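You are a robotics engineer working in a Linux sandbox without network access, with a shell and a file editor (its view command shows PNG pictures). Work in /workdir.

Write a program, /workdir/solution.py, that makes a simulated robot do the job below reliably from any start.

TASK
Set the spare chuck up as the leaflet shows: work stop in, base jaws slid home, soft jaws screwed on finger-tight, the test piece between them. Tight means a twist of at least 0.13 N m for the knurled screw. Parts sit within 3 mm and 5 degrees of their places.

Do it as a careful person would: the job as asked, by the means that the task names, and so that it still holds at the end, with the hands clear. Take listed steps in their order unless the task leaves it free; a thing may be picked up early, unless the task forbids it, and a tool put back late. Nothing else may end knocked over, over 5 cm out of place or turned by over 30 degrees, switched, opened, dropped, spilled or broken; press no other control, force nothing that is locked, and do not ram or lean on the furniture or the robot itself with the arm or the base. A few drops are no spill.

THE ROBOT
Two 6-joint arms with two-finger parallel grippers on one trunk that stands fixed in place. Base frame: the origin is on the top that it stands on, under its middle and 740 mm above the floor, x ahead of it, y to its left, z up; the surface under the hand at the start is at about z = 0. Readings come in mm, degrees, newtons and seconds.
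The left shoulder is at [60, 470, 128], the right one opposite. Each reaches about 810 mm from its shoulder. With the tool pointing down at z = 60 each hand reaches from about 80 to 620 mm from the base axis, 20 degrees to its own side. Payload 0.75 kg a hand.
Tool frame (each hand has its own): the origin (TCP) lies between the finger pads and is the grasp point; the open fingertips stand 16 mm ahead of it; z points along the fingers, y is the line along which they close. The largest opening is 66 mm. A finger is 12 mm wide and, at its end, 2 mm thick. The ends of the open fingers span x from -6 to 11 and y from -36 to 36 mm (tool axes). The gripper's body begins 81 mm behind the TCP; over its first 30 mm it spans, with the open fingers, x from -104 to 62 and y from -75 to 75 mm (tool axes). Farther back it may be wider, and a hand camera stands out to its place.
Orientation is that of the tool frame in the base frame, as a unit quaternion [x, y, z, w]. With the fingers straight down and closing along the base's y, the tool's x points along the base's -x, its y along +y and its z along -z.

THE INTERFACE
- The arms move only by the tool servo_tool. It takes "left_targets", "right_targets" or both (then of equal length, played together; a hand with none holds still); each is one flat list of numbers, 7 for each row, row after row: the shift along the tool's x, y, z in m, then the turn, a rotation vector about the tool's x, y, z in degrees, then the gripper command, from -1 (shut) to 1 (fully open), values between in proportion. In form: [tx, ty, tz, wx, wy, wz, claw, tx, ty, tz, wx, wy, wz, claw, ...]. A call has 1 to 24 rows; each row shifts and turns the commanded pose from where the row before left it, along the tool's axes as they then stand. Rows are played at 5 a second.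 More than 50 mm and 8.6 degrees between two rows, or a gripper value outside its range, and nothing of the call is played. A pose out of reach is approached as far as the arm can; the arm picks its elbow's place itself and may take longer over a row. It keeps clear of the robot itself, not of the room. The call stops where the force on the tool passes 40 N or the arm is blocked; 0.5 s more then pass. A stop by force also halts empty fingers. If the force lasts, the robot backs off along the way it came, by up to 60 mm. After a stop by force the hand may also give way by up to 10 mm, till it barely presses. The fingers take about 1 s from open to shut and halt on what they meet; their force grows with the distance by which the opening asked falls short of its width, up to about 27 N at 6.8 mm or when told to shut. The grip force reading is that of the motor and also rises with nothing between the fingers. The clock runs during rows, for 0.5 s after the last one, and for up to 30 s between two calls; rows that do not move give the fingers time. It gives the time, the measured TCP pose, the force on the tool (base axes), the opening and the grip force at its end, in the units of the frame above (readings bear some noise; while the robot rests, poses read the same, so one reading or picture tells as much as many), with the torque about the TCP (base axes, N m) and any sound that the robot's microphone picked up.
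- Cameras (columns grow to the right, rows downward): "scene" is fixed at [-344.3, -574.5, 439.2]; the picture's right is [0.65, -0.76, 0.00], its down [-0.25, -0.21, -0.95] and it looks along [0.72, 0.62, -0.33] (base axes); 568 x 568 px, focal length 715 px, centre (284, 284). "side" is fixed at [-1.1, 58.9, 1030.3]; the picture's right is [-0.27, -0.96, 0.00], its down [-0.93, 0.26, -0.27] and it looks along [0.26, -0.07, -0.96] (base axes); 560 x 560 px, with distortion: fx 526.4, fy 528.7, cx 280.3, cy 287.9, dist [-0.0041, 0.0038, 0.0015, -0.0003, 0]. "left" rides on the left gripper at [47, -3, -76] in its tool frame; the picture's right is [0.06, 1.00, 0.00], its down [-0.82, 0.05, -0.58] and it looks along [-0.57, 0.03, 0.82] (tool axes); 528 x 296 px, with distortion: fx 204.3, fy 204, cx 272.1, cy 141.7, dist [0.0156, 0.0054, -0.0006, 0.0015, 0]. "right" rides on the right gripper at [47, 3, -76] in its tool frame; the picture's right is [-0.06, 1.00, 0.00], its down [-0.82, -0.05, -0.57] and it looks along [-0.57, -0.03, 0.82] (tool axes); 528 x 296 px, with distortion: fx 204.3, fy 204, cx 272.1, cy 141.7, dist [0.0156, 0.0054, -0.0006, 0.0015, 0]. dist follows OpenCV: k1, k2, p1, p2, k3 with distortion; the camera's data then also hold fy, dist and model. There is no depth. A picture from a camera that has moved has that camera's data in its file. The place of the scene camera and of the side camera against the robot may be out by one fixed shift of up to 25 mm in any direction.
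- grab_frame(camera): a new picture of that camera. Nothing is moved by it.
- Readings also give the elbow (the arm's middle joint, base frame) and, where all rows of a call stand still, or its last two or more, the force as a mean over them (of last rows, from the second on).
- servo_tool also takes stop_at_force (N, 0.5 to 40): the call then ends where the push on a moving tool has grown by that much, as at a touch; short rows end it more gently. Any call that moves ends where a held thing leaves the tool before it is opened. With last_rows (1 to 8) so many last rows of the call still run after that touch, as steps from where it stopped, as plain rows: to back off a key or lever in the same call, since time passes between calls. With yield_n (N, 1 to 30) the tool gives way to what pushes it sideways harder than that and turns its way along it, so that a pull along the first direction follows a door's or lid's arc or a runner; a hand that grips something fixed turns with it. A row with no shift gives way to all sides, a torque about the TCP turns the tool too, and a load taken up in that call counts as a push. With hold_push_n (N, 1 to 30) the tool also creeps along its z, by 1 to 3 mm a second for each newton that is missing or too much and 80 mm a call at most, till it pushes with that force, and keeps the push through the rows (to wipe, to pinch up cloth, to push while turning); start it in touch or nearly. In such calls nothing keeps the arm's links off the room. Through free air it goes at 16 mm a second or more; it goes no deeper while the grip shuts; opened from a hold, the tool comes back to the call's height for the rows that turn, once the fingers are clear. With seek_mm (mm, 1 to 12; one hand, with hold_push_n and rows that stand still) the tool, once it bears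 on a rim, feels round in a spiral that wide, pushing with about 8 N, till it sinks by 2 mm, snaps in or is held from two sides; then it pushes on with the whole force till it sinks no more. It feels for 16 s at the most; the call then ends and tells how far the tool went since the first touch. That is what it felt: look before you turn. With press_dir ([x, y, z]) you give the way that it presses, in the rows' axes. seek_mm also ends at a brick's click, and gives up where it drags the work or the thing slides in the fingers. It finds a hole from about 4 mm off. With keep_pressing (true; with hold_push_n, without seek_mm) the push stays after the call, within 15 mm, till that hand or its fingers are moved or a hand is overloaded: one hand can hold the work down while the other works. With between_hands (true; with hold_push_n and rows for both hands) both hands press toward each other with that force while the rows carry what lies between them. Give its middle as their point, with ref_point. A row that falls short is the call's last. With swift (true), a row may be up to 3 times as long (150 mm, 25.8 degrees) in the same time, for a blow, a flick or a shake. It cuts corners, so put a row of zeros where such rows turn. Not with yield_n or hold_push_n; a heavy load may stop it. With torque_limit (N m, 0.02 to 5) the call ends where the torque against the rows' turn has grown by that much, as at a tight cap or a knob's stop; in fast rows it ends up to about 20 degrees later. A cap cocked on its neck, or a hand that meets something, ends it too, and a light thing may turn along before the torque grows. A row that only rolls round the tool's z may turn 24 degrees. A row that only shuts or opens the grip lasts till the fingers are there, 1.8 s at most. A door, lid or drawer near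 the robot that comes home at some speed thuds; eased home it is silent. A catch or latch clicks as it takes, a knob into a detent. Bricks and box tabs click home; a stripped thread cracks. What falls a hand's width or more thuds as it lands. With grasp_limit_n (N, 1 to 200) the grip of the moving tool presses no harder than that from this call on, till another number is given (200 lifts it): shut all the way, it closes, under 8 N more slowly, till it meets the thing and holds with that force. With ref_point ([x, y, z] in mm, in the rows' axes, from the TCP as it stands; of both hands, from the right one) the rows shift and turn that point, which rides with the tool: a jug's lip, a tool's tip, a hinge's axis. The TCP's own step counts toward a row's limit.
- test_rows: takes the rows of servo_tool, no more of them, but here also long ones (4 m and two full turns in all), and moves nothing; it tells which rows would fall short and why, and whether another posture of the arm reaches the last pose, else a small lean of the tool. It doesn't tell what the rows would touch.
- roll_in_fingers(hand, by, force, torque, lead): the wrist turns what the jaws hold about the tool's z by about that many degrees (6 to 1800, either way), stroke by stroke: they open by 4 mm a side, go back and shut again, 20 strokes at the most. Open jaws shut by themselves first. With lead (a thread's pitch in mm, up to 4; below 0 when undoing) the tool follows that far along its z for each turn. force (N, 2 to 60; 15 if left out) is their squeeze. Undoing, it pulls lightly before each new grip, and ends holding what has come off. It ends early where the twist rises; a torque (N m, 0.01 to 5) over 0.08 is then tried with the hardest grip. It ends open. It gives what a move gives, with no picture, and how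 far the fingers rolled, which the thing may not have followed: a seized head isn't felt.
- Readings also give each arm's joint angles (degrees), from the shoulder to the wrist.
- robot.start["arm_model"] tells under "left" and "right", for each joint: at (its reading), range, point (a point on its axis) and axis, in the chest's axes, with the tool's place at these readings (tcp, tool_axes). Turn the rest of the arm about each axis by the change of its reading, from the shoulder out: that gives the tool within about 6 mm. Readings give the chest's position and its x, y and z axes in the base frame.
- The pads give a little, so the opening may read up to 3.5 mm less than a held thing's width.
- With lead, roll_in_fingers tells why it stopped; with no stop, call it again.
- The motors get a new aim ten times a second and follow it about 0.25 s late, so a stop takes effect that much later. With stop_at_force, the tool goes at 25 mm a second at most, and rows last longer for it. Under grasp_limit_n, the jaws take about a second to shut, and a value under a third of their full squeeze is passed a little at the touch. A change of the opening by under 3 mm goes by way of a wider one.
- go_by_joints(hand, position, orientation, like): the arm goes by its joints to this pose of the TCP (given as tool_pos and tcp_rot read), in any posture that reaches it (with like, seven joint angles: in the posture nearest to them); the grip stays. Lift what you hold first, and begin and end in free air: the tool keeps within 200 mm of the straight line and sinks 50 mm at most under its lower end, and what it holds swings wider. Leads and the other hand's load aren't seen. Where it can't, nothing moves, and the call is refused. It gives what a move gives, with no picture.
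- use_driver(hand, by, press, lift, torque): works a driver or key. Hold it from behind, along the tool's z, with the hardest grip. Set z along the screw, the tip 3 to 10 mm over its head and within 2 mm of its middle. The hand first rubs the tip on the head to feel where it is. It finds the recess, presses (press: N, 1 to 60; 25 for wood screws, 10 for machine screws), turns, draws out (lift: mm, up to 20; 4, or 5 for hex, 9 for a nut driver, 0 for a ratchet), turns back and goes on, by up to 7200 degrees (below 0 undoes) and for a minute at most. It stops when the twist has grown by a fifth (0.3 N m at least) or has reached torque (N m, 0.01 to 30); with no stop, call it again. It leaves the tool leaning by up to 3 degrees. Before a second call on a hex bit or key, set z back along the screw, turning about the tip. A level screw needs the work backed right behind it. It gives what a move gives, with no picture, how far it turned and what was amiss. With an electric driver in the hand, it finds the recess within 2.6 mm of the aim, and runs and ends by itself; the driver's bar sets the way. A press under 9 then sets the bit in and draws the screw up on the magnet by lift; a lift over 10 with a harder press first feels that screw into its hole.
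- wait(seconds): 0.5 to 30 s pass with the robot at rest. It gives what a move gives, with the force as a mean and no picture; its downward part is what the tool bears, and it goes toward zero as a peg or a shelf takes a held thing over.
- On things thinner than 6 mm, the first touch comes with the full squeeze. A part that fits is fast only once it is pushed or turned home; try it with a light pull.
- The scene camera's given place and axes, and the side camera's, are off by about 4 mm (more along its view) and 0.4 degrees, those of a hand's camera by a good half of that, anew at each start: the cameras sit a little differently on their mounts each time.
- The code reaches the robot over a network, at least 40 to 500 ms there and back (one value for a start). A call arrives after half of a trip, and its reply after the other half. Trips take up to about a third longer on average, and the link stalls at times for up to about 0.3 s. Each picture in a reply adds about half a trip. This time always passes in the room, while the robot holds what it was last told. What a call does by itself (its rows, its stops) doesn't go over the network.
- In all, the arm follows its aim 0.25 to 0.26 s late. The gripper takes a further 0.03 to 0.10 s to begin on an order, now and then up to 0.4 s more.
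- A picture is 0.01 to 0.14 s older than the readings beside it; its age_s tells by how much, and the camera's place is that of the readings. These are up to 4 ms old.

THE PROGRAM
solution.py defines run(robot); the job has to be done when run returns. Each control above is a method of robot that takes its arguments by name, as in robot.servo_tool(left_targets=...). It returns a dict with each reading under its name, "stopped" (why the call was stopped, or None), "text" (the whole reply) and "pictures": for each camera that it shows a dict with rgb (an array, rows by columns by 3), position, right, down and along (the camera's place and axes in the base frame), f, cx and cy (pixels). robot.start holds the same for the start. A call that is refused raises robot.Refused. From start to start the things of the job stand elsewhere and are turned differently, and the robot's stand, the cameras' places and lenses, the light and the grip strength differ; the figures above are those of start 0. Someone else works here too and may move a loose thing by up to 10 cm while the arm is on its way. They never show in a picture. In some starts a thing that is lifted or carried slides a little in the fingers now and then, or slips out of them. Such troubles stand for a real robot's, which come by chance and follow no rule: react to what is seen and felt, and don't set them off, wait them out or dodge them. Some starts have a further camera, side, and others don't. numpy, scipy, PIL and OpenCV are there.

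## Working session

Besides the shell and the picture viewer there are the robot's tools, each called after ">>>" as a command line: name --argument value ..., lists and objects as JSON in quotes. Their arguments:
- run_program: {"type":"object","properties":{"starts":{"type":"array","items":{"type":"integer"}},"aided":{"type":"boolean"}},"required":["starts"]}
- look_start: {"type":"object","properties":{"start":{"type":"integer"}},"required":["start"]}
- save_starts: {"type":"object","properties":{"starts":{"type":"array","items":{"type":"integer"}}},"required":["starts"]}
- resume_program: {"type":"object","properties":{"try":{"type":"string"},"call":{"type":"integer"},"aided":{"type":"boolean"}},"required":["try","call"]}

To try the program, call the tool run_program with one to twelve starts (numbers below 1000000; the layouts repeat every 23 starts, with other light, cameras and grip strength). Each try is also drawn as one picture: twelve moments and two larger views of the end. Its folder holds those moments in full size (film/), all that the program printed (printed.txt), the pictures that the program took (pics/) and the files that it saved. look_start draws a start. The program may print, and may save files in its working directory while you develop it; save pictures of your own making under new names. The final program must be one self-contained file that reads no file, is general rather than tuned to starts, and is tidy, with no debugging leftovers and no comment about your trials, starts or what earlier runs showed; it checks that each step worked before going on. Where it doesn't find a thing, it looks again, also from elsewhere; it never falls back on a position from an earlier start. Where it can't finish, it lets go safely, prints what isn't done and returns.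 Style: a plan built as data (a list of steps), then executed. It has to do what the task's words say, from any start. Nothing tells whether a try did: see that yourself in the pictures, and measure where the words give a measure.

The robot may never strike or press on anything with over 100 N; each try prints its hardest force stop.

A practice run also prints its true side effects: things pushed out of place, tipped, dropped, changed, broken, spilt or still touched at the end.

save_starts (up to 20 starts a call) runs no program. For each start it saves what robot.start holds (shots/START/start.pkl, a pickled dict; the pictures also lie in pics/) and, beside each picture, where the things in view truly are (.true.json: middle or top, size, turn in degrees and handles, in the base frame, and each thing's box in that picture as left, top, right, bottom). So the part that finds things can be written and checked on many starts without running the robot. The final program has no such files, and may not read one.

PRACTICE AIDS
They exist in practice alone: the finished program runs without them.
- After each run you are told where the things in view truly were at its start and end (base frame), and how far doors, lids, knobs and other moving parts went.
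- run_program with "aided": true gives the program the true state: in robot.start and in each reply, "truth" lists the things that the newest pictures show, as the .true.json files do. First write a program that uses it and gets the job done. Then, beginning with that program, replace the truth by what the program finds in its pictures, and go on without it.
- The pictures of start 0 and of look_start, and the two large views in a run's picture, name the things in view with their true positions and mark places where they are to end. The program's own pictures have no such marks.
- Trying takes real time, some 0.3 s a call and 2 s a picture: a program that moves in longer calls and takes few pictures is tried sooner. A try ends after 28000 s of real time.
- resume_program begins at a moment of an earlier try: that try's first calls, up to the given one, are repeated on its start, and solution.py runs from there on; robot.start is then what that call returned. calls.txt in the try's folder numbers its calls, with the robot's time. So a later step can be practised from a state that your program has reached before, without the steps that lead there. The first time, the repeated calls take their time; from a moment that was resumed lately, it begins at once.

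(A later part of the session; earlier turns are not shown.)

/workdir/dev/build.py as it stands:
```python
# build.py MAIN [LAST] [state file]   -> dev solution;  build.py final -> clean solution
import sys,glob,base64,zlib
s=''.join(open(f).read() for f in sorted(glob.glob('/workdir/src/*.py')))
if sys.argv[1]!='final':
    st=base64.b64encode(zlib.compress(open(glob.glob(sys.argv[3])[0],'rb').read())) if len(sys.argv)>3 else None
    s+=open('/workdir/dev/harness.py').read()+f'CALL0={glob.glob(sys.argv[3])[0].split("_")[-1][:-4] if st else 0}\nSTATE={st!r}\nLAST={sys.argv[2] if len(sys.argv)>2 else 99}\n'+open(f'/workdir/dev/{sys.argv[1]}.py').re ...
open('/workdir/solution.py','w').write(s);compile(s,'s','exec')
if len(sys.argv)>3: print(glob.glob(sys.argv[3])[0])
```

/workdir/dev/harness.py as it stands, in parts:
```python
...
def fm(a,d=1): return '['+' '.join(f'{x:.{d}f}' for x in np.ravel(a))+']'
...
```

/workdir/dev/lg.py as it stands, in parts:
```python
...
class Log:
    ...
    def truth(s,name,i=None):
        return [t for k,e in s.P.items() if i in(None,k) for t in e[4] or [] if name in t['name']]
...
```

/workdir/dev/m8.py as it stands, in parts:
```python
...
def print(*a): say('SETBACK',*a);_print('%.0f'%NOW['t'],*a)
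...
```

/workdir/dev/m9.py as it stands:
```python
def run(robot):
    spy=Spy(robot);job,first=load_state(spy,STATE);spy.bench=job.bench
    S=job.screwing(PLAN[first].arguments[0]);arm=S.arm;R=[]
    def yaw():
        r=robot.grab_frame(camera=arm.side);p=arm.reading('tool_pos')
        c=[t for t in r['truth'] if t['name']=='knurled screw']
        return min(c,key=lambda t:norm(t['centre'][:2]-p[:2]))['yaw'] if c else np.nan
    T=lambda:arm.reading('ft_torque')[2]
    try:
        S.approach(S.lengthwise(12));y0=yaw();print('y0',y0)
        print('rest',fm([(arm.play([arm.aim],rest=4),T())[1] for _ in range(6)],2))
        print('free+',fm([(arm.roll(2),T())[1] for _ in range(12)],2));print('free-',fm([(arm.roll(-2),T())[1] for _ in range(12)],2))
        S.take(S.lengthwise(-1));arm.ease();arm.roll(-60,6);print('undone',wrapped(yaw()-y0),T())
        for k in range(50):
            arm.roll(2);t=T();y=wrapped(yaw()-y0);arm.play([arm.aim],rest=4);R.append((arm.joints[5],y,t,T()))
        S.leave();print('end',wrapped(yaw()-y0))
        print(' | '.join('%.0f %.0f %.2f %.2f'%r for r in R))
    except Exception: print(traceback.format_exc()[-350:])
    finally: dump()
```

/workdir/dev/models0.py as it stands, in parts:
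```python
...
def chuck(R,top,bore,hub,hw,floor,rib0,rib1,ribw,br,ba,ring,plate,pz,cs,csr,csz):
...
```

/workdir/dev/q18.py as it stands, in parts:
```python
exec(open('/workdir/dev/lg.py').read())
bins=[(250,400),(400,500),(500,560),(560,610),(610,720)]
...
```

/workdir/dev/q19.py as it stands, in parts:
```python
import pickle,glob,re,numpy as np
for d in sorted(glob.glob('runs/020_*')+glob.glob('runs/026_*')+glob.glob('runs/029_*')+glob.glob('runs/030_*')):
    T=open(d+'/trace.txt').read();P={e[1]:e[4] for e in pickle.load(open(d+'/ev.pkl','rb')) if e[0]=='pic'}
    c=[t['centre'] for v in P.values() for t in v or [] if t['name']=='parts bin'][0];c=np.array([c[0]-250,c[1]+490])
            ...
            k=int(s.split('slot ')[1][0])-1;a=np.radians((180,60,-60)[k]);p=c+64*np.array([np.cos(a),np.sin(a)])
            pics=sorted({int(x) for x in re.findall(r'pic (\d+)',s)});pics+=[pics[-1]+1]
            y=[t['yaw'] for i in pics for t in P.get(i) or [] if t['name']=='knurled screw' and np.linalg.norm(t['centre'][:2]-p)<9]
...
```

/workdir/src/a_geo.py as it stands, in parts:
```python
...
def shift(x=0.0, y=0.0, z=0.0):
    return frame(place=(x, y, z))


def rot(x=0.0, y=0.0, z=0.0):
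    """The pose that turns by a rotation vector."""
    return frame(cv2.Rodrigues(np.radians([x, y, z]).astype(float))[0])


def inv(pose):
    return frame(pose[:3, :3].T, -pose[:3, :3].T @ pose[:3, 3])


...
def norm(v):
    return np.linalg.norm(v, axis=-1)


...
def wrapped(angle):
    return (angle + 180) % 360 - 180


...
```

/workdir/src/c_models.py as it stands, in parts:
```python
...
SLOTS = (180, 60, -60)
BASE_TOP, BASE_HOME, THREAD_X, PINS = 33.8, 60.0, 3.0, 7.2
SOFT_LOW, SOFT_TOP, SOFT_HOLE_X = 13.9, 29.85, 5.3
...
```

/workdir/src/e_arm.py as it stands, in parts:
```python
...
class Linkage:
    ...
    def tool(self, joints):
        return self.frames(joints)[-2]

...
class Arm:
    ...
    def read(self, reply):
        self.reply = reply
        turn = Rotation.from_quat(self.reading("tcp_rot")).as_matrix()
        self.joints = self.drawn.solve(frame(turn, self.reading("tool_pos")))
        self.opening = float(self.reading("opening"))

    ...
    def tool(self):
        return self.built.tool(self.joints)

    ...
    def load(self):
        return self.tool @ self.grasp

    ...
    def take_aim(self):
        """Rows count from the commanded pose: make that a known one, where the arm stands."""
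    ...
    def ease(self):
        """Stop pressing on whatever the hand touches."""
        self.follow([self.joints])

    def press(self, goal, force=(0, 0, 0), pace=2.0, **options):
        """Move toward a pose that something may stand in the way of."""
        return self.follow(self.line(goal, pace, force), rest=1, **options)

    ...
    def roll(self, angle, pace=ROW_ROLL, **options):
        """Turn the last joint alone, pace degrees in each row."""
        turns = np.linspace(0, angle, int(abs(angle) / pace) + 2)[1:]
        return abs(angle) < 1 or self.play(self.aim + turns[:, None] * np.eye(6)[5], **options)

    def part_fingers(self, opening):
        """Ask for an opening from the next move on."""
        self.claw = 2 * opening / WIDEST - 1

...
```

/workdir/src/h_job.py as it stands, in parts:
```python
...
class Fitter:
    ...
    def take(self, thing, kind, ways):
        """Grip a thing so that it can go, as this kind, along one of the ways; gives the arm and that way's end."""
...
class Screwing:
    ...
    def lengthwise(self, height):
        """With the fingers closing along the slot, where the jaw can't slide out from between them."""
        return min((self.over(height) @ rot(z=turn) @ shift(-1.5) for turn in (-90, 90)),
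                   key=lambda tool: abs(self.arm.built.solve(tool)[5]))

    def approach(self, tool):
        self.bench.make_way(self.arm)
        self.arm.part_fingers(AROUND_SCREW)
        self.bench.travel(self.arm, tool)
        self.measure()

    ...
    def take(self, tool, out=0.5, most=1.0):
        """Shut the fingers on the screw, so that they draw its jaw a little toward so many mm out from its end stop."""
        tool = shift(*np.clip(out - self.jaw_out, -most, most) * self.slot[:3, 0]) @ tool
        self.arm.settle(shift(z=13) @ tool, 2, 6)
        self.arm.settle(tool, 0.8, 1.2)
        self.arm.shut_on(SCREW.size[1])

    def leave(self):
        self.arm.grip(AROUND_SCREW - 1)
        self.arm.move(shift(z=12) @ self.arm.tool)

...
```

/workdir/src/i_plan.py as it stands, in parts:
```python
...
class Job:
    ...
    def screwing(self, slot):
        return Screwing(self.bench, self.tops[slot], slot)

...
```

>>> resume_program --try "030_start58" --call 336 --aided true

```text
start 58: the program ran to its end; ended at 769 s after 192 calls; force stops 0; side effects: none; picture: runs/033_start58/film.png
truly, at the start (base frame, mm): work stop middle [369.0, 236.0, 17.0], turned -80.0 degrees; base jaw middle [189.0, 204.0, 21.0], turned -178.0 degrees; soft jaw middle [161.0, -118.0, 15.0], turned 15.0 degrees; base jaw middle [309.0, 312.0, 21.0], turned -146.0 degrees; soft jaw middle [137.0, -196.0, 15.0], turned 4.0 degrees; base jaw middle [182.0, 334.0, 21.0], turned 84.0 degrees; soft jaw middle [224.0, -234.0, 15.0], turned 27.0 degrees; test piece middle [350.0, 387.0, 24.0], turned 83.0 degrees; knurled screw middle [371.0, -114.0, 25.0], turned -125.0 degrees; knurled screw middle [342.0, -155.0, 25.0], turned -125.0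 degrees; knurled screw middle [313.0, -196.0, 25.0], turned -125.0 degrees; screw holder middle [342.0, -155.0, 12.0], turned -125.0 degrees; leaflet middle [519.0, 50.0, 133.0], turned -90.0 degrees; parts bin middle [485.0, -440.0, 63.0], turned -90.0 degrees
truly, at the end (base frame, mm): work stop middle [235.0, 49.0, 69.0], turned -92.0 degrees; base jaw middle [175.0, 50.0, 69.0], turned 180.0 degrees; soft jaw middle [177.0, 50.0, 97.0], turned 179.0 degrees; base jaw middle [265.0, 102.0, 69.0], turned 60.0 degrees; soft jaw middle [264.0, 100.0, 97.0], turned 61.0 degrees; base jaw middle [265.0, -2.0, 69.0], turned -60.0 degrees; soft jaw middle [263.0, 0.0, 97.0], turned -60.0 degrees; test piece middle [350.0, 387.0, 24.0], turned 83.0 degrees; knurled screw middle [172.0, 50.0, 97.0], turned -118.0 degrees; knurled screw middle [267.0, 104.0, 102.0], turned -32.0 degrees; knurled screw middle [266.0, -5.0, 102.0], turned -150.0 degrees; parts bin middle [485.0, -440.0, 63.0], turned -90.0 degrees; screw holder middle [341.0, -156.0, 12.0], turned -125.0 degrees; leaflet middle [519.0, 50.0, 133.0], turned -90.0 degrees
y0 -113.0
rest [0.03 0.00 0.00 0.01 0.02 0.00]
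free+ [-0.01 -0.02 0.00 0.00 -0.04 0.00 0.02 -0.01 0.02 0.02 0.03 0.00]
free- [-0.04 -0.05 0.00 0.00 0.00 -0.02 0.01 -0.01 0.00 0.01 0.00 -0.03]
undone 48.0 -0.02
end -5.0
-44 47 0.06 0.02 | -42 45 0.00 0.03 | -40 43 0.00 0.03 | -38 40 0.01 0.00 | -36 39 0.03 0.01 | -34 37 -0.01 0.01 | -32 35 0.02 -0.01 | -30 33 0.02 0.04 | -28 30 -0.02 -0.02 | -26 29 0.05 -0.01 | -24 27 0.01 0.04 | -22 25 0.02 0.03 | -20 23 0.00 0.01 | -18 21 0.05 0.04 | -16 19 0.03 0.00 | -14 17 0.00 0.02 | -12 15 0.07 0.08 | -10 13 0.03 0.03 | -8 11 0.06 0.04 | -6 9 0.05 0.04 | -4 7 0.11 0.04 | -2 5 0.08 0.05 | -0 3 0.11 0.05 | 2 2 0.12 0.08 | 4 1 0.11 0.05 | 6 0 0.15 0.07 | 8 0 0.16 0.06 | 10 -1 0.11 0.11 | 12 -1 0.17 0.07 | 14 -2 0.13 0.10 | 16 -3 0.17 0.07 | 18 -3 0.11 0.08 | 20 -3 0.11 0.07 | 22 -3 0.10 0.09 | 24 -3 0.13 0.05 | 26 -3 0.14 0.07 | 28 -3 0.12 0.07 | 29 -4 0.12 0.11 | 31 -4 0.14 0.10 | 33 -4 0.21 0.12 | 36 -5 0.19 0.10 | 38 -5 0.15 0.12 | 40 -5 0.14 0.11 | 42 -5 0.15 0.12 | 44 -5 0.13 0.07 | 46 -6 0.12 0.09 | 48 -6 0.08 0.12 | 50 -6 0.07 0.09 | 52 -6 0.12 0.10 | 54 -6 0.17 0.07
```

```bash
cd /workdir
python3 - <<'EOF'
s=open('/workdir/dev/m9.py').read()
head=s[:s.index("        print('rest'")];tail=s[s.index("    except Exception"):]
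open('/workdir/dev/m10.py','w').write(head+'''        def undo():
            S.approach(S.lengthwise(12));S.take(S.lengthwise(-1));arm.ease();arm.roll(-40,12);S.leave();return wrapped(yaw()-y0)
        def strokes(pace,dx=0,angle=90,n=4,tiltx=0):
            o=[undo()];t=[]
            for _ in range(n):
                P=shift(dx)@rot(z=-angle/2)
                S.approach(S.lengthwise(12)@P);S.take(S.lengthwise(-1)@P);arm.ease()
                if tiltx: arm.press(arm.tool@shift(z=10)@rot(x=tiltx)@shift(z=-10))
                arm.roll(angle,pace);t.append(T());S.leave();o.append(wrapped(yaw()-y0))
            print('pace',pace,'dx',dx,'angle',angle,'tilt',tiltx,fm(o,0),fm(t,2),'out %.1f'%S.jaw_out)
        strokes(4);strokes(10);strokes(23);strokes(10,1.5);strokes(10,-1.5);strokes(23,0,40);strokes(10,0,180)
        o=[undo()]
        for _ in range(3):
            S.approach(S.lengthwise(12));S.take(S.lengthwise(0));arm.ease()
            r=robot.roll_in_fingers(hand=arm.side,by=90,force=60,torque=0.2);arm.read(r);arm.part_fingers(24);arm.take_aim();S.leave();o.append(wrapped(yaw()-y0))
            print([l for l in r['text'].split('\\n') if not l.startswith(('time','left_','right_','chest'))])
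        print('builtin',o)
'''+tail)
EOF
python3 dev/build.py m10 99 'runs/030_start58/state_12_*'
```

```text
runs/030_start58/state_12_336.bin
```

>>> resume_program --try "030_start58" --call 336 --aided true

```text
start 58: the program ran to its end; ended at 1130 s after 413 calls; force stops 0; side effects: none; picture: runs/034_start58/film.png
truly, at the start (base frame, mm): work stop middle [369.0, 236.0, 17.0], turned -80.0 degrees; base jaw middle [189.0, 204.0, 21.0], turned -178.0 degrees; soft jaw middle [161.0, -118.0, 15.0], turned 15.0 degrees; base jaw middle [309.0, 312.0, 21.0], turned -146.0 degrees; soft jaw middle [137.0, -196.0, 15.0], turned 4.0 degrees; base jaw middle [182.0, 334.0, 21.0], turned 84.0 degrees; soft jaw middle [224.0, -234.0, 15.0], turned 27.0 degrees; test piece middle [350.0, 387.0, 24.0], turned 83.0 degrees; knurled screw middle [371.0, -114.0, 25.0], turned -125.0 degrees; knurled screw middle [342.0, -155.0, 25.0], turned -125.0 degrees; knurled screw middle [313.0, -196.0, 25.0], turned -125.0 degrees; screw holder middle [342.0, -155.0, 12.0], turned -125.0 degrees; leaflet middle [519.0, 50.0, 133.0], turned -90.0 degrees; parts bin middle [485.0, -440.0, 63.0], turned -90.0 degrees
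truly, at the end (base frame, mm): work stop middle [235.0, 49.0, 69.0], turned -92.0 degrees; base jaw middle [175.0, 50.0, 69.0], turned 179.0 degrees; soft jaw middle [177.0, 50.0, 97.0], turned 179.0 degrees; soft jaw middle [264.0, 100.0, 97.0], turned 61.0 degrees; base jaw middle [265.0, -2.0, 69.0], turned -60.0 degrees; soft jaw middle [263.0, 0.0, 97.0], turned -60.0 degrees; test piece middle [350.0, 387.0, 24.0], turned 83.0 degrees; knurled screw middle [172.0, 50.0, 97.0], turned -122.0 degrees; knurled screw middle [266.0, -5.0, 102.0], turned -150.0 degrees; parts bin middle [485.0, -440.0, 63.0], turned -90.0 degrees; screw holder middle [341.0, -156.0, 12.0], turned -125.0 degrees; leaflet middle [519.0, 50.0, 133.0], turned -90.0 degrees
y0 -113.0
pace 4 dx 0 angle 90 tilt 0 [28 -3 -4 -5 -5] [0.11 0.16 0.20 0.15] out 1.0
pace 10 dx 0 angle 90 tilt 0 [-3 -5 -6 -6 -6] [0.17 0.19 0.16 0.17] out 1.0
pace 23 dx 0 angle 90 tilt 0 [-4 -6 -6 -7 -7] [0.15 0.19 0.12 0.14] out 0.8
pace 10 dx 1.5 angle 90 tilt 0 [-5 -7 -7 -7 -7] [0.17 0.16 0.18 0.15] out 0.8
pace 10 dx -1.5 angle 90 tilt 0 [-5 -6 -7 -8 -8] [0.16 0.18 0.15 0.17] out -0.0
pace 23 dx 0 angle 40 tilt 0 [-6 -8 -8 -8 -8] [0.13 0.11 0.15 0.10] out 1.0
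pace 10 dx 0 angle 180 tilt 0 [-6 -7 -8 -8 -9] [0.18 0.17 0.15 0.16] out -0.1
['fingers rolled: 90.0', 'strokes: 2']
['fingers rolled: 90.0', 'strokes: 2']
['fingers rolled: 90.0', 'strokes: 2']
builtin [-7.0, -8.0, -8.0, -9.0]
```

```bash
cd /workdir
cat > dev/q20.py <<'EOF'
exec(open('/workdir/dev/lg.py').read())
A=[];B=[]
for d in sorted(glob.glob('runs/026_*')+glob.glob('runs/029_*')+glob.glob('runs/030_*')):
    if not glob.glob(d+'/state_24_*'): continue
    T=open(d+'/trace.txt').read()
    for st,out in((24,A),(20,B)):
        L=Log(d,st);last=int(re.findall(r'pic (\d+)',T[:T.index('STATE %d '%st)])[-1]);c=(inv(L.off)@L.b.chuck.pose)[:2,3]
        row=[]
        for s in SLOTS:
            u=rot(z=s)[:2,0];r=[(np.array(t['centre'][:2])-c)@u-o for i in range(last,last-6,-1) for n,o in(('knurled',63),('base',60),('soft',57.7)) for t in L.truth(n,i) if norm(t['centre'][:2]-c-o*u)<9][:3]
            row.append((L.job.screwing(s).jaw_out,np.mean(r)))
        out.append(row)
for n,X in(('end',np.array(A)),('room',np.array(B))):
    print(n,len(X),'meas',X[...,0].mean(0),'true',X[...,1].mean(0),'min',X[...,1].min(0),'max',X[...,1].max(0),'bias',(X[...,0]-X[...,1]).mean(0),(X[...,0]-X[...,1]).min(0),(X[...,0]-X[...,1]).max(0))
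print(BASE_HOME,THREAD_X,SOFT_HOLE_X)
EOF
python3 dev/q20.py; python3 - <<'EOF'
import json,glob
for f in glob.glob('/workdir/shots/0/**/*.true.json',recursive=True)[:1]:
    T=json.load(open(f));print(type(T),T.keys() if isinstance(T,dict) else {k for t in T for k in t})
EOF
```

```text
<class 'dict'> dict_keys(['time_s', 'things'])Traceback (most recent call last):
  File "/workdir/dev/q20.py", line 7, in <module>
    L=Log(d,st);last=int(re.findall(r'pic (\d+)',T[:T.index('STATE %d '%st)])[-1]);c=(inv(L.off)@L.b.chuck.pose)[:2,3]
                         ^^
NameError: name 're' is not defined. Did you forget to import 're'?
```

View /workdir/start0/pics/000_side.png

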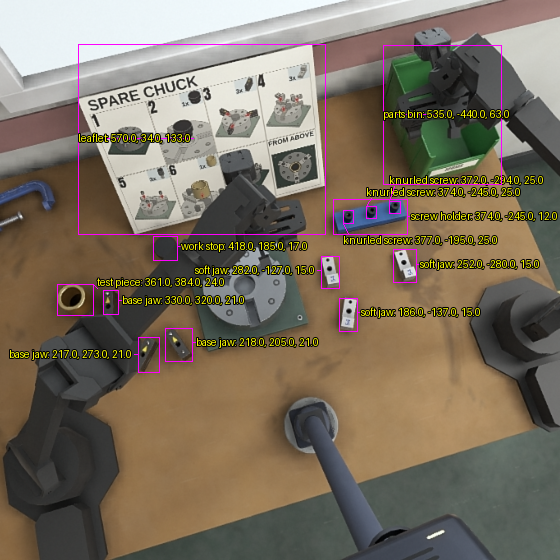

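```bash
cd /workdir && cat src/h_job.py
```

```text
# ---------------------------------------------------------------- handling

PITCHES = (0, 10, -10, 20, -20, 30, -30, 40, -40, 50)
SEARCH = [(0, 0), (0, 0)] + [apply(rot(z=137.5 * k), (0.4 * np.sqrt(k), 0, 0))[:2] for k in range(1, 9)]
CIRCLE = np.array([apply(rot(z=angle), (1, 0, 0)) for angle in range(0, 405, 45)])
TIP = 17.0
OVER_PARTS = 57.0
Grasp = namedtuple("Grasp", "cost arm grasp width righting start end")


def grasp_of(kind, turn, pitch):
    """The pose of a part in the tool's frame when the fingers, so turned and pitched, hold it."""
    x, top, low = kind.hold
    pads = shift(0 if turn % 180 else x, 0, (top + low) / 2) @ rot(z=turn) @ rot(y=-pitch)
    tool = pads @ DOWN @ shift(-2.5, 0, (top - low) / 2 - TIP)
    return inv(shift(z=low - apply(tool, FINGER_EDGE[1:3])[:, 2].min()) @ tool)


def open_for(width):
    return min(width + 18, WIDEST)


def at_rest(kind):
    return kind if kind.hold else kind.righted


def spins(kind):
    """The turns that leave a thing as it is."""
    return [rot(z=spin) for spin in (range(0, 360, 15) if kind.round else [0])]


def turns(pose):
    """Ways that end at one place, each with another turn."""
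    return [(pose @ rot(z=turn))[None] for turn in range(0, 360, 30)]


class Fitter:
    """Picks parts up and puts them into the chuck."""

    def __init__(self, bench, scout):
        self.bench, self.scout, self.failed = bench, scout, []

    def strain(self, arm, tools, opening, but):
        """How awkward the worst of these poses is; infinite where the arm can't take one or would hit something."""
        spots = [other.middle for other in self.bench.things if other.kind is not LEAFLET] + [*SHOULDERS.values()]
        border, worst = ConvexHull(np.array(spots)[:, :2]).equations, 0.0
        for tool in tools:
            slack, leeway = arm.built.slack(tool), min(arm.leeway(tool), arm.foot_room(tool) - 3)
            if slack < 0 or leeway < 2:
                return np.inf
            points = arm.body(tool, opening)
            room = self.bench.clearance(points, but)
            if room < 0.5 or points[:, 2].min() < 1:
                return np.inf
            overhang = (points[:, :2] @ border[:, :2].T + border[:, 2]).max()
            failures = sum(np.abs(gap(tool, other)).max() < 14 for other in self.failed)
            worst = max(worst, max(0, 24 - slack) ** 2 / 8 + 2 * max(0, 10 - leeway) + 40 * failures
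                        + max(0, overhang - 60) + 10 * max(0, 2 - room) + max(0, 130 - tilt(tool)))
        return worst

    def plan_grasp(self, thing, kind, ways, but):
        """The easiest grasp for taking a thing, as this kind, along one of the ways; None if there is none."""
        if kind is not thing.kind and kind is not thing.kind.righted:
            return None
        righting = np.eye(4) if kind is thing.kind else thing.kind.shape.pose
        poses, best = [thing.pose @ spin for spin in spins(thing.kind)], None
        by_ends = kind is thing.kind and kind.righted in (SCREW, RING)
        sides = [180] if thing.kind.round else range(0, 360, 90 if by_ends else 180)
        for pitch, arm, turn in product(PITCHES, self.bench.arms, sides):
            cost = abs(pitch) * (1 if pitch > 0 else 1.5) + turn % 180 / 3
            if best and best.cost <= cost:
                continue
            grasp, width = grasp_of(thing.kind, turn, pitch), thing.kind.size[turn % 180 == 0]
            starts = [self.strain(arm, [pose @ inv(grasp)], open_for(width), but) for pose in poses]
            if min(starts) < np.inf:
                ends = [self.strain(arm, way @ inv(grasp @ righting), width + 8, but) for way in ways]
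                cost += min(starts) + min(ends)
                if cost < (best.cost if best else np.inf):
                    best = Grasp(cost, arm, grasp, width, righting, poses[np.argmin(starts)], ways[np.argmin(ends)][-1])
        return best

    def take(self, thing, kind, ways):
        """Grip a thing so that it can go, as this kind, along one of the ways; gives the arm and that way's end."""
        bench, lying = self.bench, thing.kind
        over = shift(z=max(OVER_PARTS - thing.pose[2, 3], lying.size[2] + 12) - lying.hold[2])
        for _ in range(3):
            plan = self.plan_grasp(thing, kind, ways, thing)
            if not plan:
                self.scout.lose(thing)
                raise Setback(f"no hand can take the {kind.name}")
            arm, thing.pose = plan.arm, plan.start
            bench.make_way(arm)
            arm.part_fingers(open_for(plan.width))
            bench.travel(arm, over @ thing.pose @ inv(plan.grasp))
            if not bench.measure(arm, thing, thing.doubt):
                self.scout.lose(thing)
                raise Setback(f"the {kind.name} isn't where it was")
            if np.abs(gap(plan.start, thing.pose)).max() < 8:
                break
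        tool = thing.pose @ inv(plan.grasp)
        try:
            arm.settle(over @ tool, 3, 6)
            arm.settle(tool, 1.5, 1.5)
            arm.shut_on(plan.width)
        except Setback:
            self.failed.append(tool)
            self.scout.lose(thing)
            raise
        slip = gap(arm.tool, tool) * (1, 0, 1, 0, 1, 0)
        arm.held, arm.grasp = thing, nudged(np.eye(4), slip) @ plan.grasp @ plan.righting
        if thing.pose[2, 3] < HOLDER_TOP:
            thing.origin = thing.pose
        thing.kind, thing.origin, thing.doubt = kind, thing.origin @ plan.righting, ON_TABLE
        return arm, plan.end

    def pick(self, thing, kind, ways):
        arm, end = self.take(thing, kind, ways)
        arm.move(shift(z=24) @ arm.tool, 7)
        return arm, end

    def free_spots(self, thing, near):
        """The places on the table where a thing can be set down, those near a point first."""
        spots = grid(np.arange(130, self.bench.chuck.pose[0, 3] + 130, 50), range(-375, 376, 50), 8)
        free = [spot[:2] for spot in spots if self.bench.clearance(spot[None], thing) > 45 and from_feet(spot) > 190]
        return sorted(free, key=lambda spot: norm(spot - near[:2]))

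    def fetch(self, thing, kind, way):
        """Take a part for a way; one that has toppled or is out of reach is first turned or moved on the table."""
        ways = [way @ spin for spin in spins(kind)]

        def direct(part):
            return (part.kind is kind or kind is SCREW) and self.plan_grasp(part, kind, ways, thing)

        def righting(part):
            stage = part.kind.righted
            return stage not in (None, SCREW) and self.plan_grasp(part, stage, turns(part.pose), thing)

        def station(stage, near):
            options = []
            for spot in self.free_spots(thing, near)[:8]:
                for end in turns(shift(*spot)):
                    part, there = Thing(at_rest(stage), end[0]), self.plan_grasp(thing, stage, [end], thing)
                    if there and (onward := direct(part) or righting(part)):
                        options.append((there.cost + onward.cost + norm(spot - near[:2]) / 5, stage, [end]))
            return options and min(options, key=lambda option: option[0])[1:]

        for _ in range(5):
            if direct(thing):
                break
            stop = (thing.kind.righted not in (None, SCREW) and station(thing.kind.righted, thing.middle)
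                    or station(thing.kind, (thing.middle + way[-1][:3, 3]) / 2))
            if not stop:
                self.scout.lose(thing)
                raise Setback(f"no hand can bring the {kind.name} to its place")
            self.put_down(*self.pick(thing, *stop))
            thing.kind = at_rest(thing.kind)
        return self.pick(thing, kind, ways)

    def check_load(self, arm, way):
        """See how the load lies in the hand, and that it can still go its way like that."""
        self.bench.look(arm)
        if not arm.load_seen or self.strain(arm, shift(z=3) @ way @ inv(arm.grasp), arm.opening, arm.held) == np.inf:
            raise Setback(f"the {arm.held.kind.name} has shifted too far in the fingers")

    def drift(self, arm, jaw):
        """How far a jaw has been pushed since it was last seen, told from a look past the load."""
        before, sides = jaw.pose, [self.bench.passing(arm, arm.tool @ shift(y=side)) for side in (-45, 45)]
        self.bench.travel(arm, min(sides, key=lambda tool: self.strain(arm, [tool], arm.opening, arm.held)))
        self.bench.measure(arm, jaw, IN_SLOT)
        return (jaw.pose - before)[:2, 3]

    def lower(self, kind, seat, depth, jaw=None, snug=True):
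        """Put a part down into a seat, in the chuck or on a jaw, whose rim it meets so many mm higher."""
        arm, seat = self.fetch(self.scout.loose(kind), kind, np.array([shift(z=depth + 4) @ seat, seat]))

        def at(height, offset=(0, 0)):
            return shift(*offset, height) @ seat @ inv(arm.grasp)

        def height():
            return (arm.load - seat)[2, 3]

        def work_in(offset):
            arm.settle(at(depth + 4, offset), 1.2, 3, 4)
            arm.press(at(depth - 5.5, offset), (0, 0, -1))
            for size in (0.7, 1.4):
                if height() > depth - 3.5:
                    arm.stir(at(depth - 5.5, offset), (0, 0, -1), size * CIRCLE)
            if height() < depth - 2.2:
                arm.press(at(0), (0, 0, -5), 3)
                if height() > 1.2:
                    arm.stir(at(0), (0, 0, -5), 0.7 * CIRCLE)
            return height() < 1.2 + depth / 7

        def sink_in():
            arm.settle(at(depth + 7), 1.2, 3, 4)
            arm.press(at(depth - 5.5))
            self.bench.look(arm)
            if height() < depth - 2.5 and tilt(arm.load) < 4:
                arm.press(at(-3), pace=3)
            return height() < 3

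        self.bench.travel(arm, at(depth + 24))
        for failures, offset in enumerate(SEARCH):
            if jaw and failures % 4 == 2:
                seat = shift(*self.drift(arm, jaw)) @ seat
                self.bench.travel(arm, at(depth + 24))
            self.check_load(arm, [seat])
            if work_in(offset) if snug else sink_in():
                return self.let_go(arm, seat)
            arm.move(at(depth + 7))
        raise Setback(f"the {kind.name} doesn't go into its place")

    def slide(self, home):
        """Feed a base jaw into its slot, nose up onto the slot's floor, then level it and push it home."""
        half = BASE.size[0] / 2
        mouth = home @ shift(CHUCK_RADIUS - BASE_HOME)
        inward, down = -mouth[:3, 0], -mouth[:3, 2]

        def jaw(out, aside=0.0, up=0.3, rise=0.0):
            return mouth @ shift(out, aside, up) @ rot(y=rise) @ shift(half)

        def at(*place):
            return jaw(*place) @ inv(arm.grasp)

        def nose():
            return apply(inv(mouth) @ arm.load, (-half, 0, 0))

        def noses_in(aside):
            arm.settle(at(3, aside, 6, 5), 1.2, 2.5)
            arm.press(at(-0.8, aside, 6, 5), 2 * inward)
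            arm.press(at(-1.2, aside, -1.5, 5), 2 * inward + 2 * down, 1.5)
            arm.press(at(-3.5, aside, -1, 5), inward + down)
            for size in (0.8, 1.6):
                if nose()[0] > -2.5:
                    arm.stir(at(-3, aside, -1, 5), inward + down, size * CIRCLE[:, 1:2] * mouth[:3, 1])
            self.bench.look(arm)
            return nose()[0] < -2 and -2 < nose()[2] < 4

        def runs_on(up=0.3):
            arm.press(at(-5), 2 * inward, 3)
            for _ in range(3):
                arm.press(at(-9, 0, up), 2 * inward)
                if nose()[0] < -7.5:
                    return True
                self.bench.look(arm)
                up -= np.clip((arm.load - home)[2, 3], -2, 2)
            return False

        def push_home():
            arm.press(at(BASE_HOME - CHUCK_RADIUS - half), 6 * inward, 4, stop_at_force=20)
            return self.let_go(arm, home)

        thing = self.scout.loose(BASE)
        if (np.abs(gap(home, thing.pose)) < (45, 3, 4, 5, 5, 5)).all():
            arm, _ = self.take(thing, BASE, [home[None]])
            return push_home()
        way = np.array([jaw(4, 0, 6, 5), home])
        arm, _ = self.fetch(thing, BASE, way)
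        self.bench.travel(arm, at(-20, 0, 45))
        self.check_load(arm, way)
        arm.settle(at(4, 0, 32, 5), 2, 5)
        for _, aside in SEARCH:
            if noses_in(aside) and runs_on():
                return push_home()
            arm.press(at(4, 0, nose()[2]), -2 * inward)
            self.check_load(arm, way)
        raise Setback("the base jaw doesn't go into its slot")

    def release(self, arm):
        """Ease off, open and draw the hand up."""
        thing = arm.held
        arm.ease()
        thing.pose, arm.held = arm.load, None
        arm.grip(min(arm.width + 8, WIDEST))
        arm.move(shift(z=thing.top + 14 - apply(arm.tool, FINGER_EDGE)[:, 2].min()) @ arm.tool, 7)
        arm.grip(WIDEST)
        return thing

    def let_go(self, arm, seat):
        """Release the load and see that it sits in its seat."""
        thing = self.release(arm)
        thing.pose = seat
        if not self.bench.measure(arm, thing, IN_PLACE if thing.kind.round else IN_SLOT):
            self.scout.lose(thing)
            raise Setback(f"the {thing.kind.name} can't be seen in its place")
        if norm(thing.middle - apply(seat, (0, 0, thing.kind.size[2] / 2))) > 3.5 or tilt(thing.pose) > 4:
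            raise Setback(f"the {thing.kind.name} doesn't sit in its place")
        thing.fitted = True
        return thing

    def put_down(self, arm, pose):
        """Set the load down outside the chuck."""
        self.bench.travel(arm, shift(z=25) @ pose @ inv(arm.grasp))
        self.bench.look(arm)
        arm.settle(shift(z=22) @ pose @ inv(arm.grasp), 1.5, 4)
        arm.press(pose @ inv(arm.grasp), (0, 0, -4), 3)
        self.release(arm).pose = pose

    def recover(self):
        """After a setback, empty the hands and lift them clear."""
        for arm in self.bench.arms:
            thing = arm.held
            if thing:
                if arm.grips():
                    self.put_down(arm, thing.origin)
                else:
                    thing.pose, arm.held = arm.load, None
                self.scout.lose(thing)
            if arm.aim is not None:
                arm.ease()
                arm.grip(min(arm.opening + 8, WIDEST))
                arm.move(self.bench.raised(arm, arm.tool))


# ---------------------------------------------------------------- the screws

TIGHT = 0.13
STROKE = 330.0
STEP_TOP = SLOT_FLOOR + BASE_TOP + SOFT_TOP
SCREWED_DOWN = SLOT_FLOOR + BASE_TOP + SOFT_LOW - SHANK
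ON_THREAD = spread(2, 2, 2, 1, 1, 1)
AROUND_SCREW = 25.0


class Screwing:
    """A hand over a screw that stands in its jaw."""

    def __init__(self, bench, screw, slot):
        self.bench, self.screw = bench, screw
        self.slot = bench.chuck.pose @ rot(z=slot)
        self.arm = max(bench.arms, key=lambda arm: arm.built.slack(self.over(0)))

    @property
    def head(self):
        """The screw's head in the frame of its slot."""
        return apply(inv(self.slot) @ self.screw.pose, (0, 0, SCREW_TOP - 4))

    @property
    def jaw_out(self):
        return self.head[0] - THREAD_X - BASE_HOME

    @property
    def thread_left(self):
        return self.screw.pose[2, 3] - SCREWED_DOWN

    def over(self, height):
        """Over the screw, with the fingertips so high above the jaw's step."""
        return self.slot @ shift(*self.head[:2], STEP_TOP + height + TIP) @ DOWN

    def wound_back(self, height):
        return self.over(height) @ rot(z=-STROKE / 2 - self.arm.built.solve(self.over(height))[5])

    def lengthwise(self, height):
        """With the fingers closing along the slot, where the jaw can't slide out from between them."""
        return min((self.over(height) @ rot(z=turn) @ shift(-1.5) for turn in (-90, 90)),
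                   key=lambda tool: abs(self.arm.built.solve(tool)[5]))

    def approach(self, tool):
        self.bench.make_way(self.arm)
        self.arm.part_fingers(AROUND_SCREW)
        self.bench.travel(self.arm, tool)
        self.measure()

    def measure(self):
        if not self.bench.measure(self.arm, self.screw, ON_THREAD):
            raise Setback("the screw can't be seen in its jaw")

    def take(self, tool, out=0.5, most=1.0):
        """Shut the fingers on the screw, so that they draw its jaw a little toward so many mm out from its end stop."""
        tool = shift(*np.clip(out - self.jaw_out, -most, most) * self.slot[:3, 0]) @ tool
        self.arm.settle(shift(z=13) @ tool, 2, 6)
        self.arm.settle(tool, 0.8, 1.2)
        self.arm.shut_on(SCREW.size[1])

    def leave(self):
        self.arm.grip(AROUND_SCREW - 1)
        self.arm.move(shift(z=12) @ self.arm.tool)

    def run_down(self):
        """Turn stroke by stroke, slowly toward the end, until the head bears on the jaw."""
        arm = self.arm
        self.approach(self.wound_back(16))
        for _ in range(9):
            quick = np.clip((self.thread_left - 1.5) / LEAD * 360, 0, STROKE)
            self.take(self.wound_back(0))
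            arm.press(arm.tool, (0, 0, -2))
            free = arm.roll(quick, torque_limit=0.07) and arm.roll(STROKE - quick, 8, torque_limit=0.07)
            self.leave()
            self.measure()
            if not free and self.thread_left < 2:
                return
            arm.roll(-STROKE / 2 - arm.joints[5])
        raise Setback("the screw doesn't run down")

    def tighten(self):
        """Twist until the wrist has twice felt the twist asked for, each time on until the fingers slip."""
        arm, felt = self.arm, 0
        for _ in range(6):
            self.approach(self.lengthwise(12) @ rot(z=-30))
            self.take(self.lengthwise(-1) @ rot(z=-30))
            arm.ease()
            end = arm.joints[5] + 60
            felt += not arm.roll(40, 3, torque_limit=TIGHT)
            arm.roll(end - arm.joints[5], 4)
            self.leave()
            if felt == 2:
                return
        raise Setback("the screw doesn't get tight")

    def shift_jaw(self, goal, least, most):
        """Have the jaw stand so many mm out from its end stop."""
        for grace in (0, 0.1, 0.2, 0.4, 0.8, 1):
            self.approach(self.lengthwise(14))
            if least - grace < self.jaw_out < most + grace:
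                return
            self.arm.grip(AROUND_SCREW + 2 * min(abs(goal - self.jaw_out), 5))
            self.take(self.lengthwise(1), goal, 5)
            self.leave()
        raise Setback("the jaw doesn't stay at home")
```

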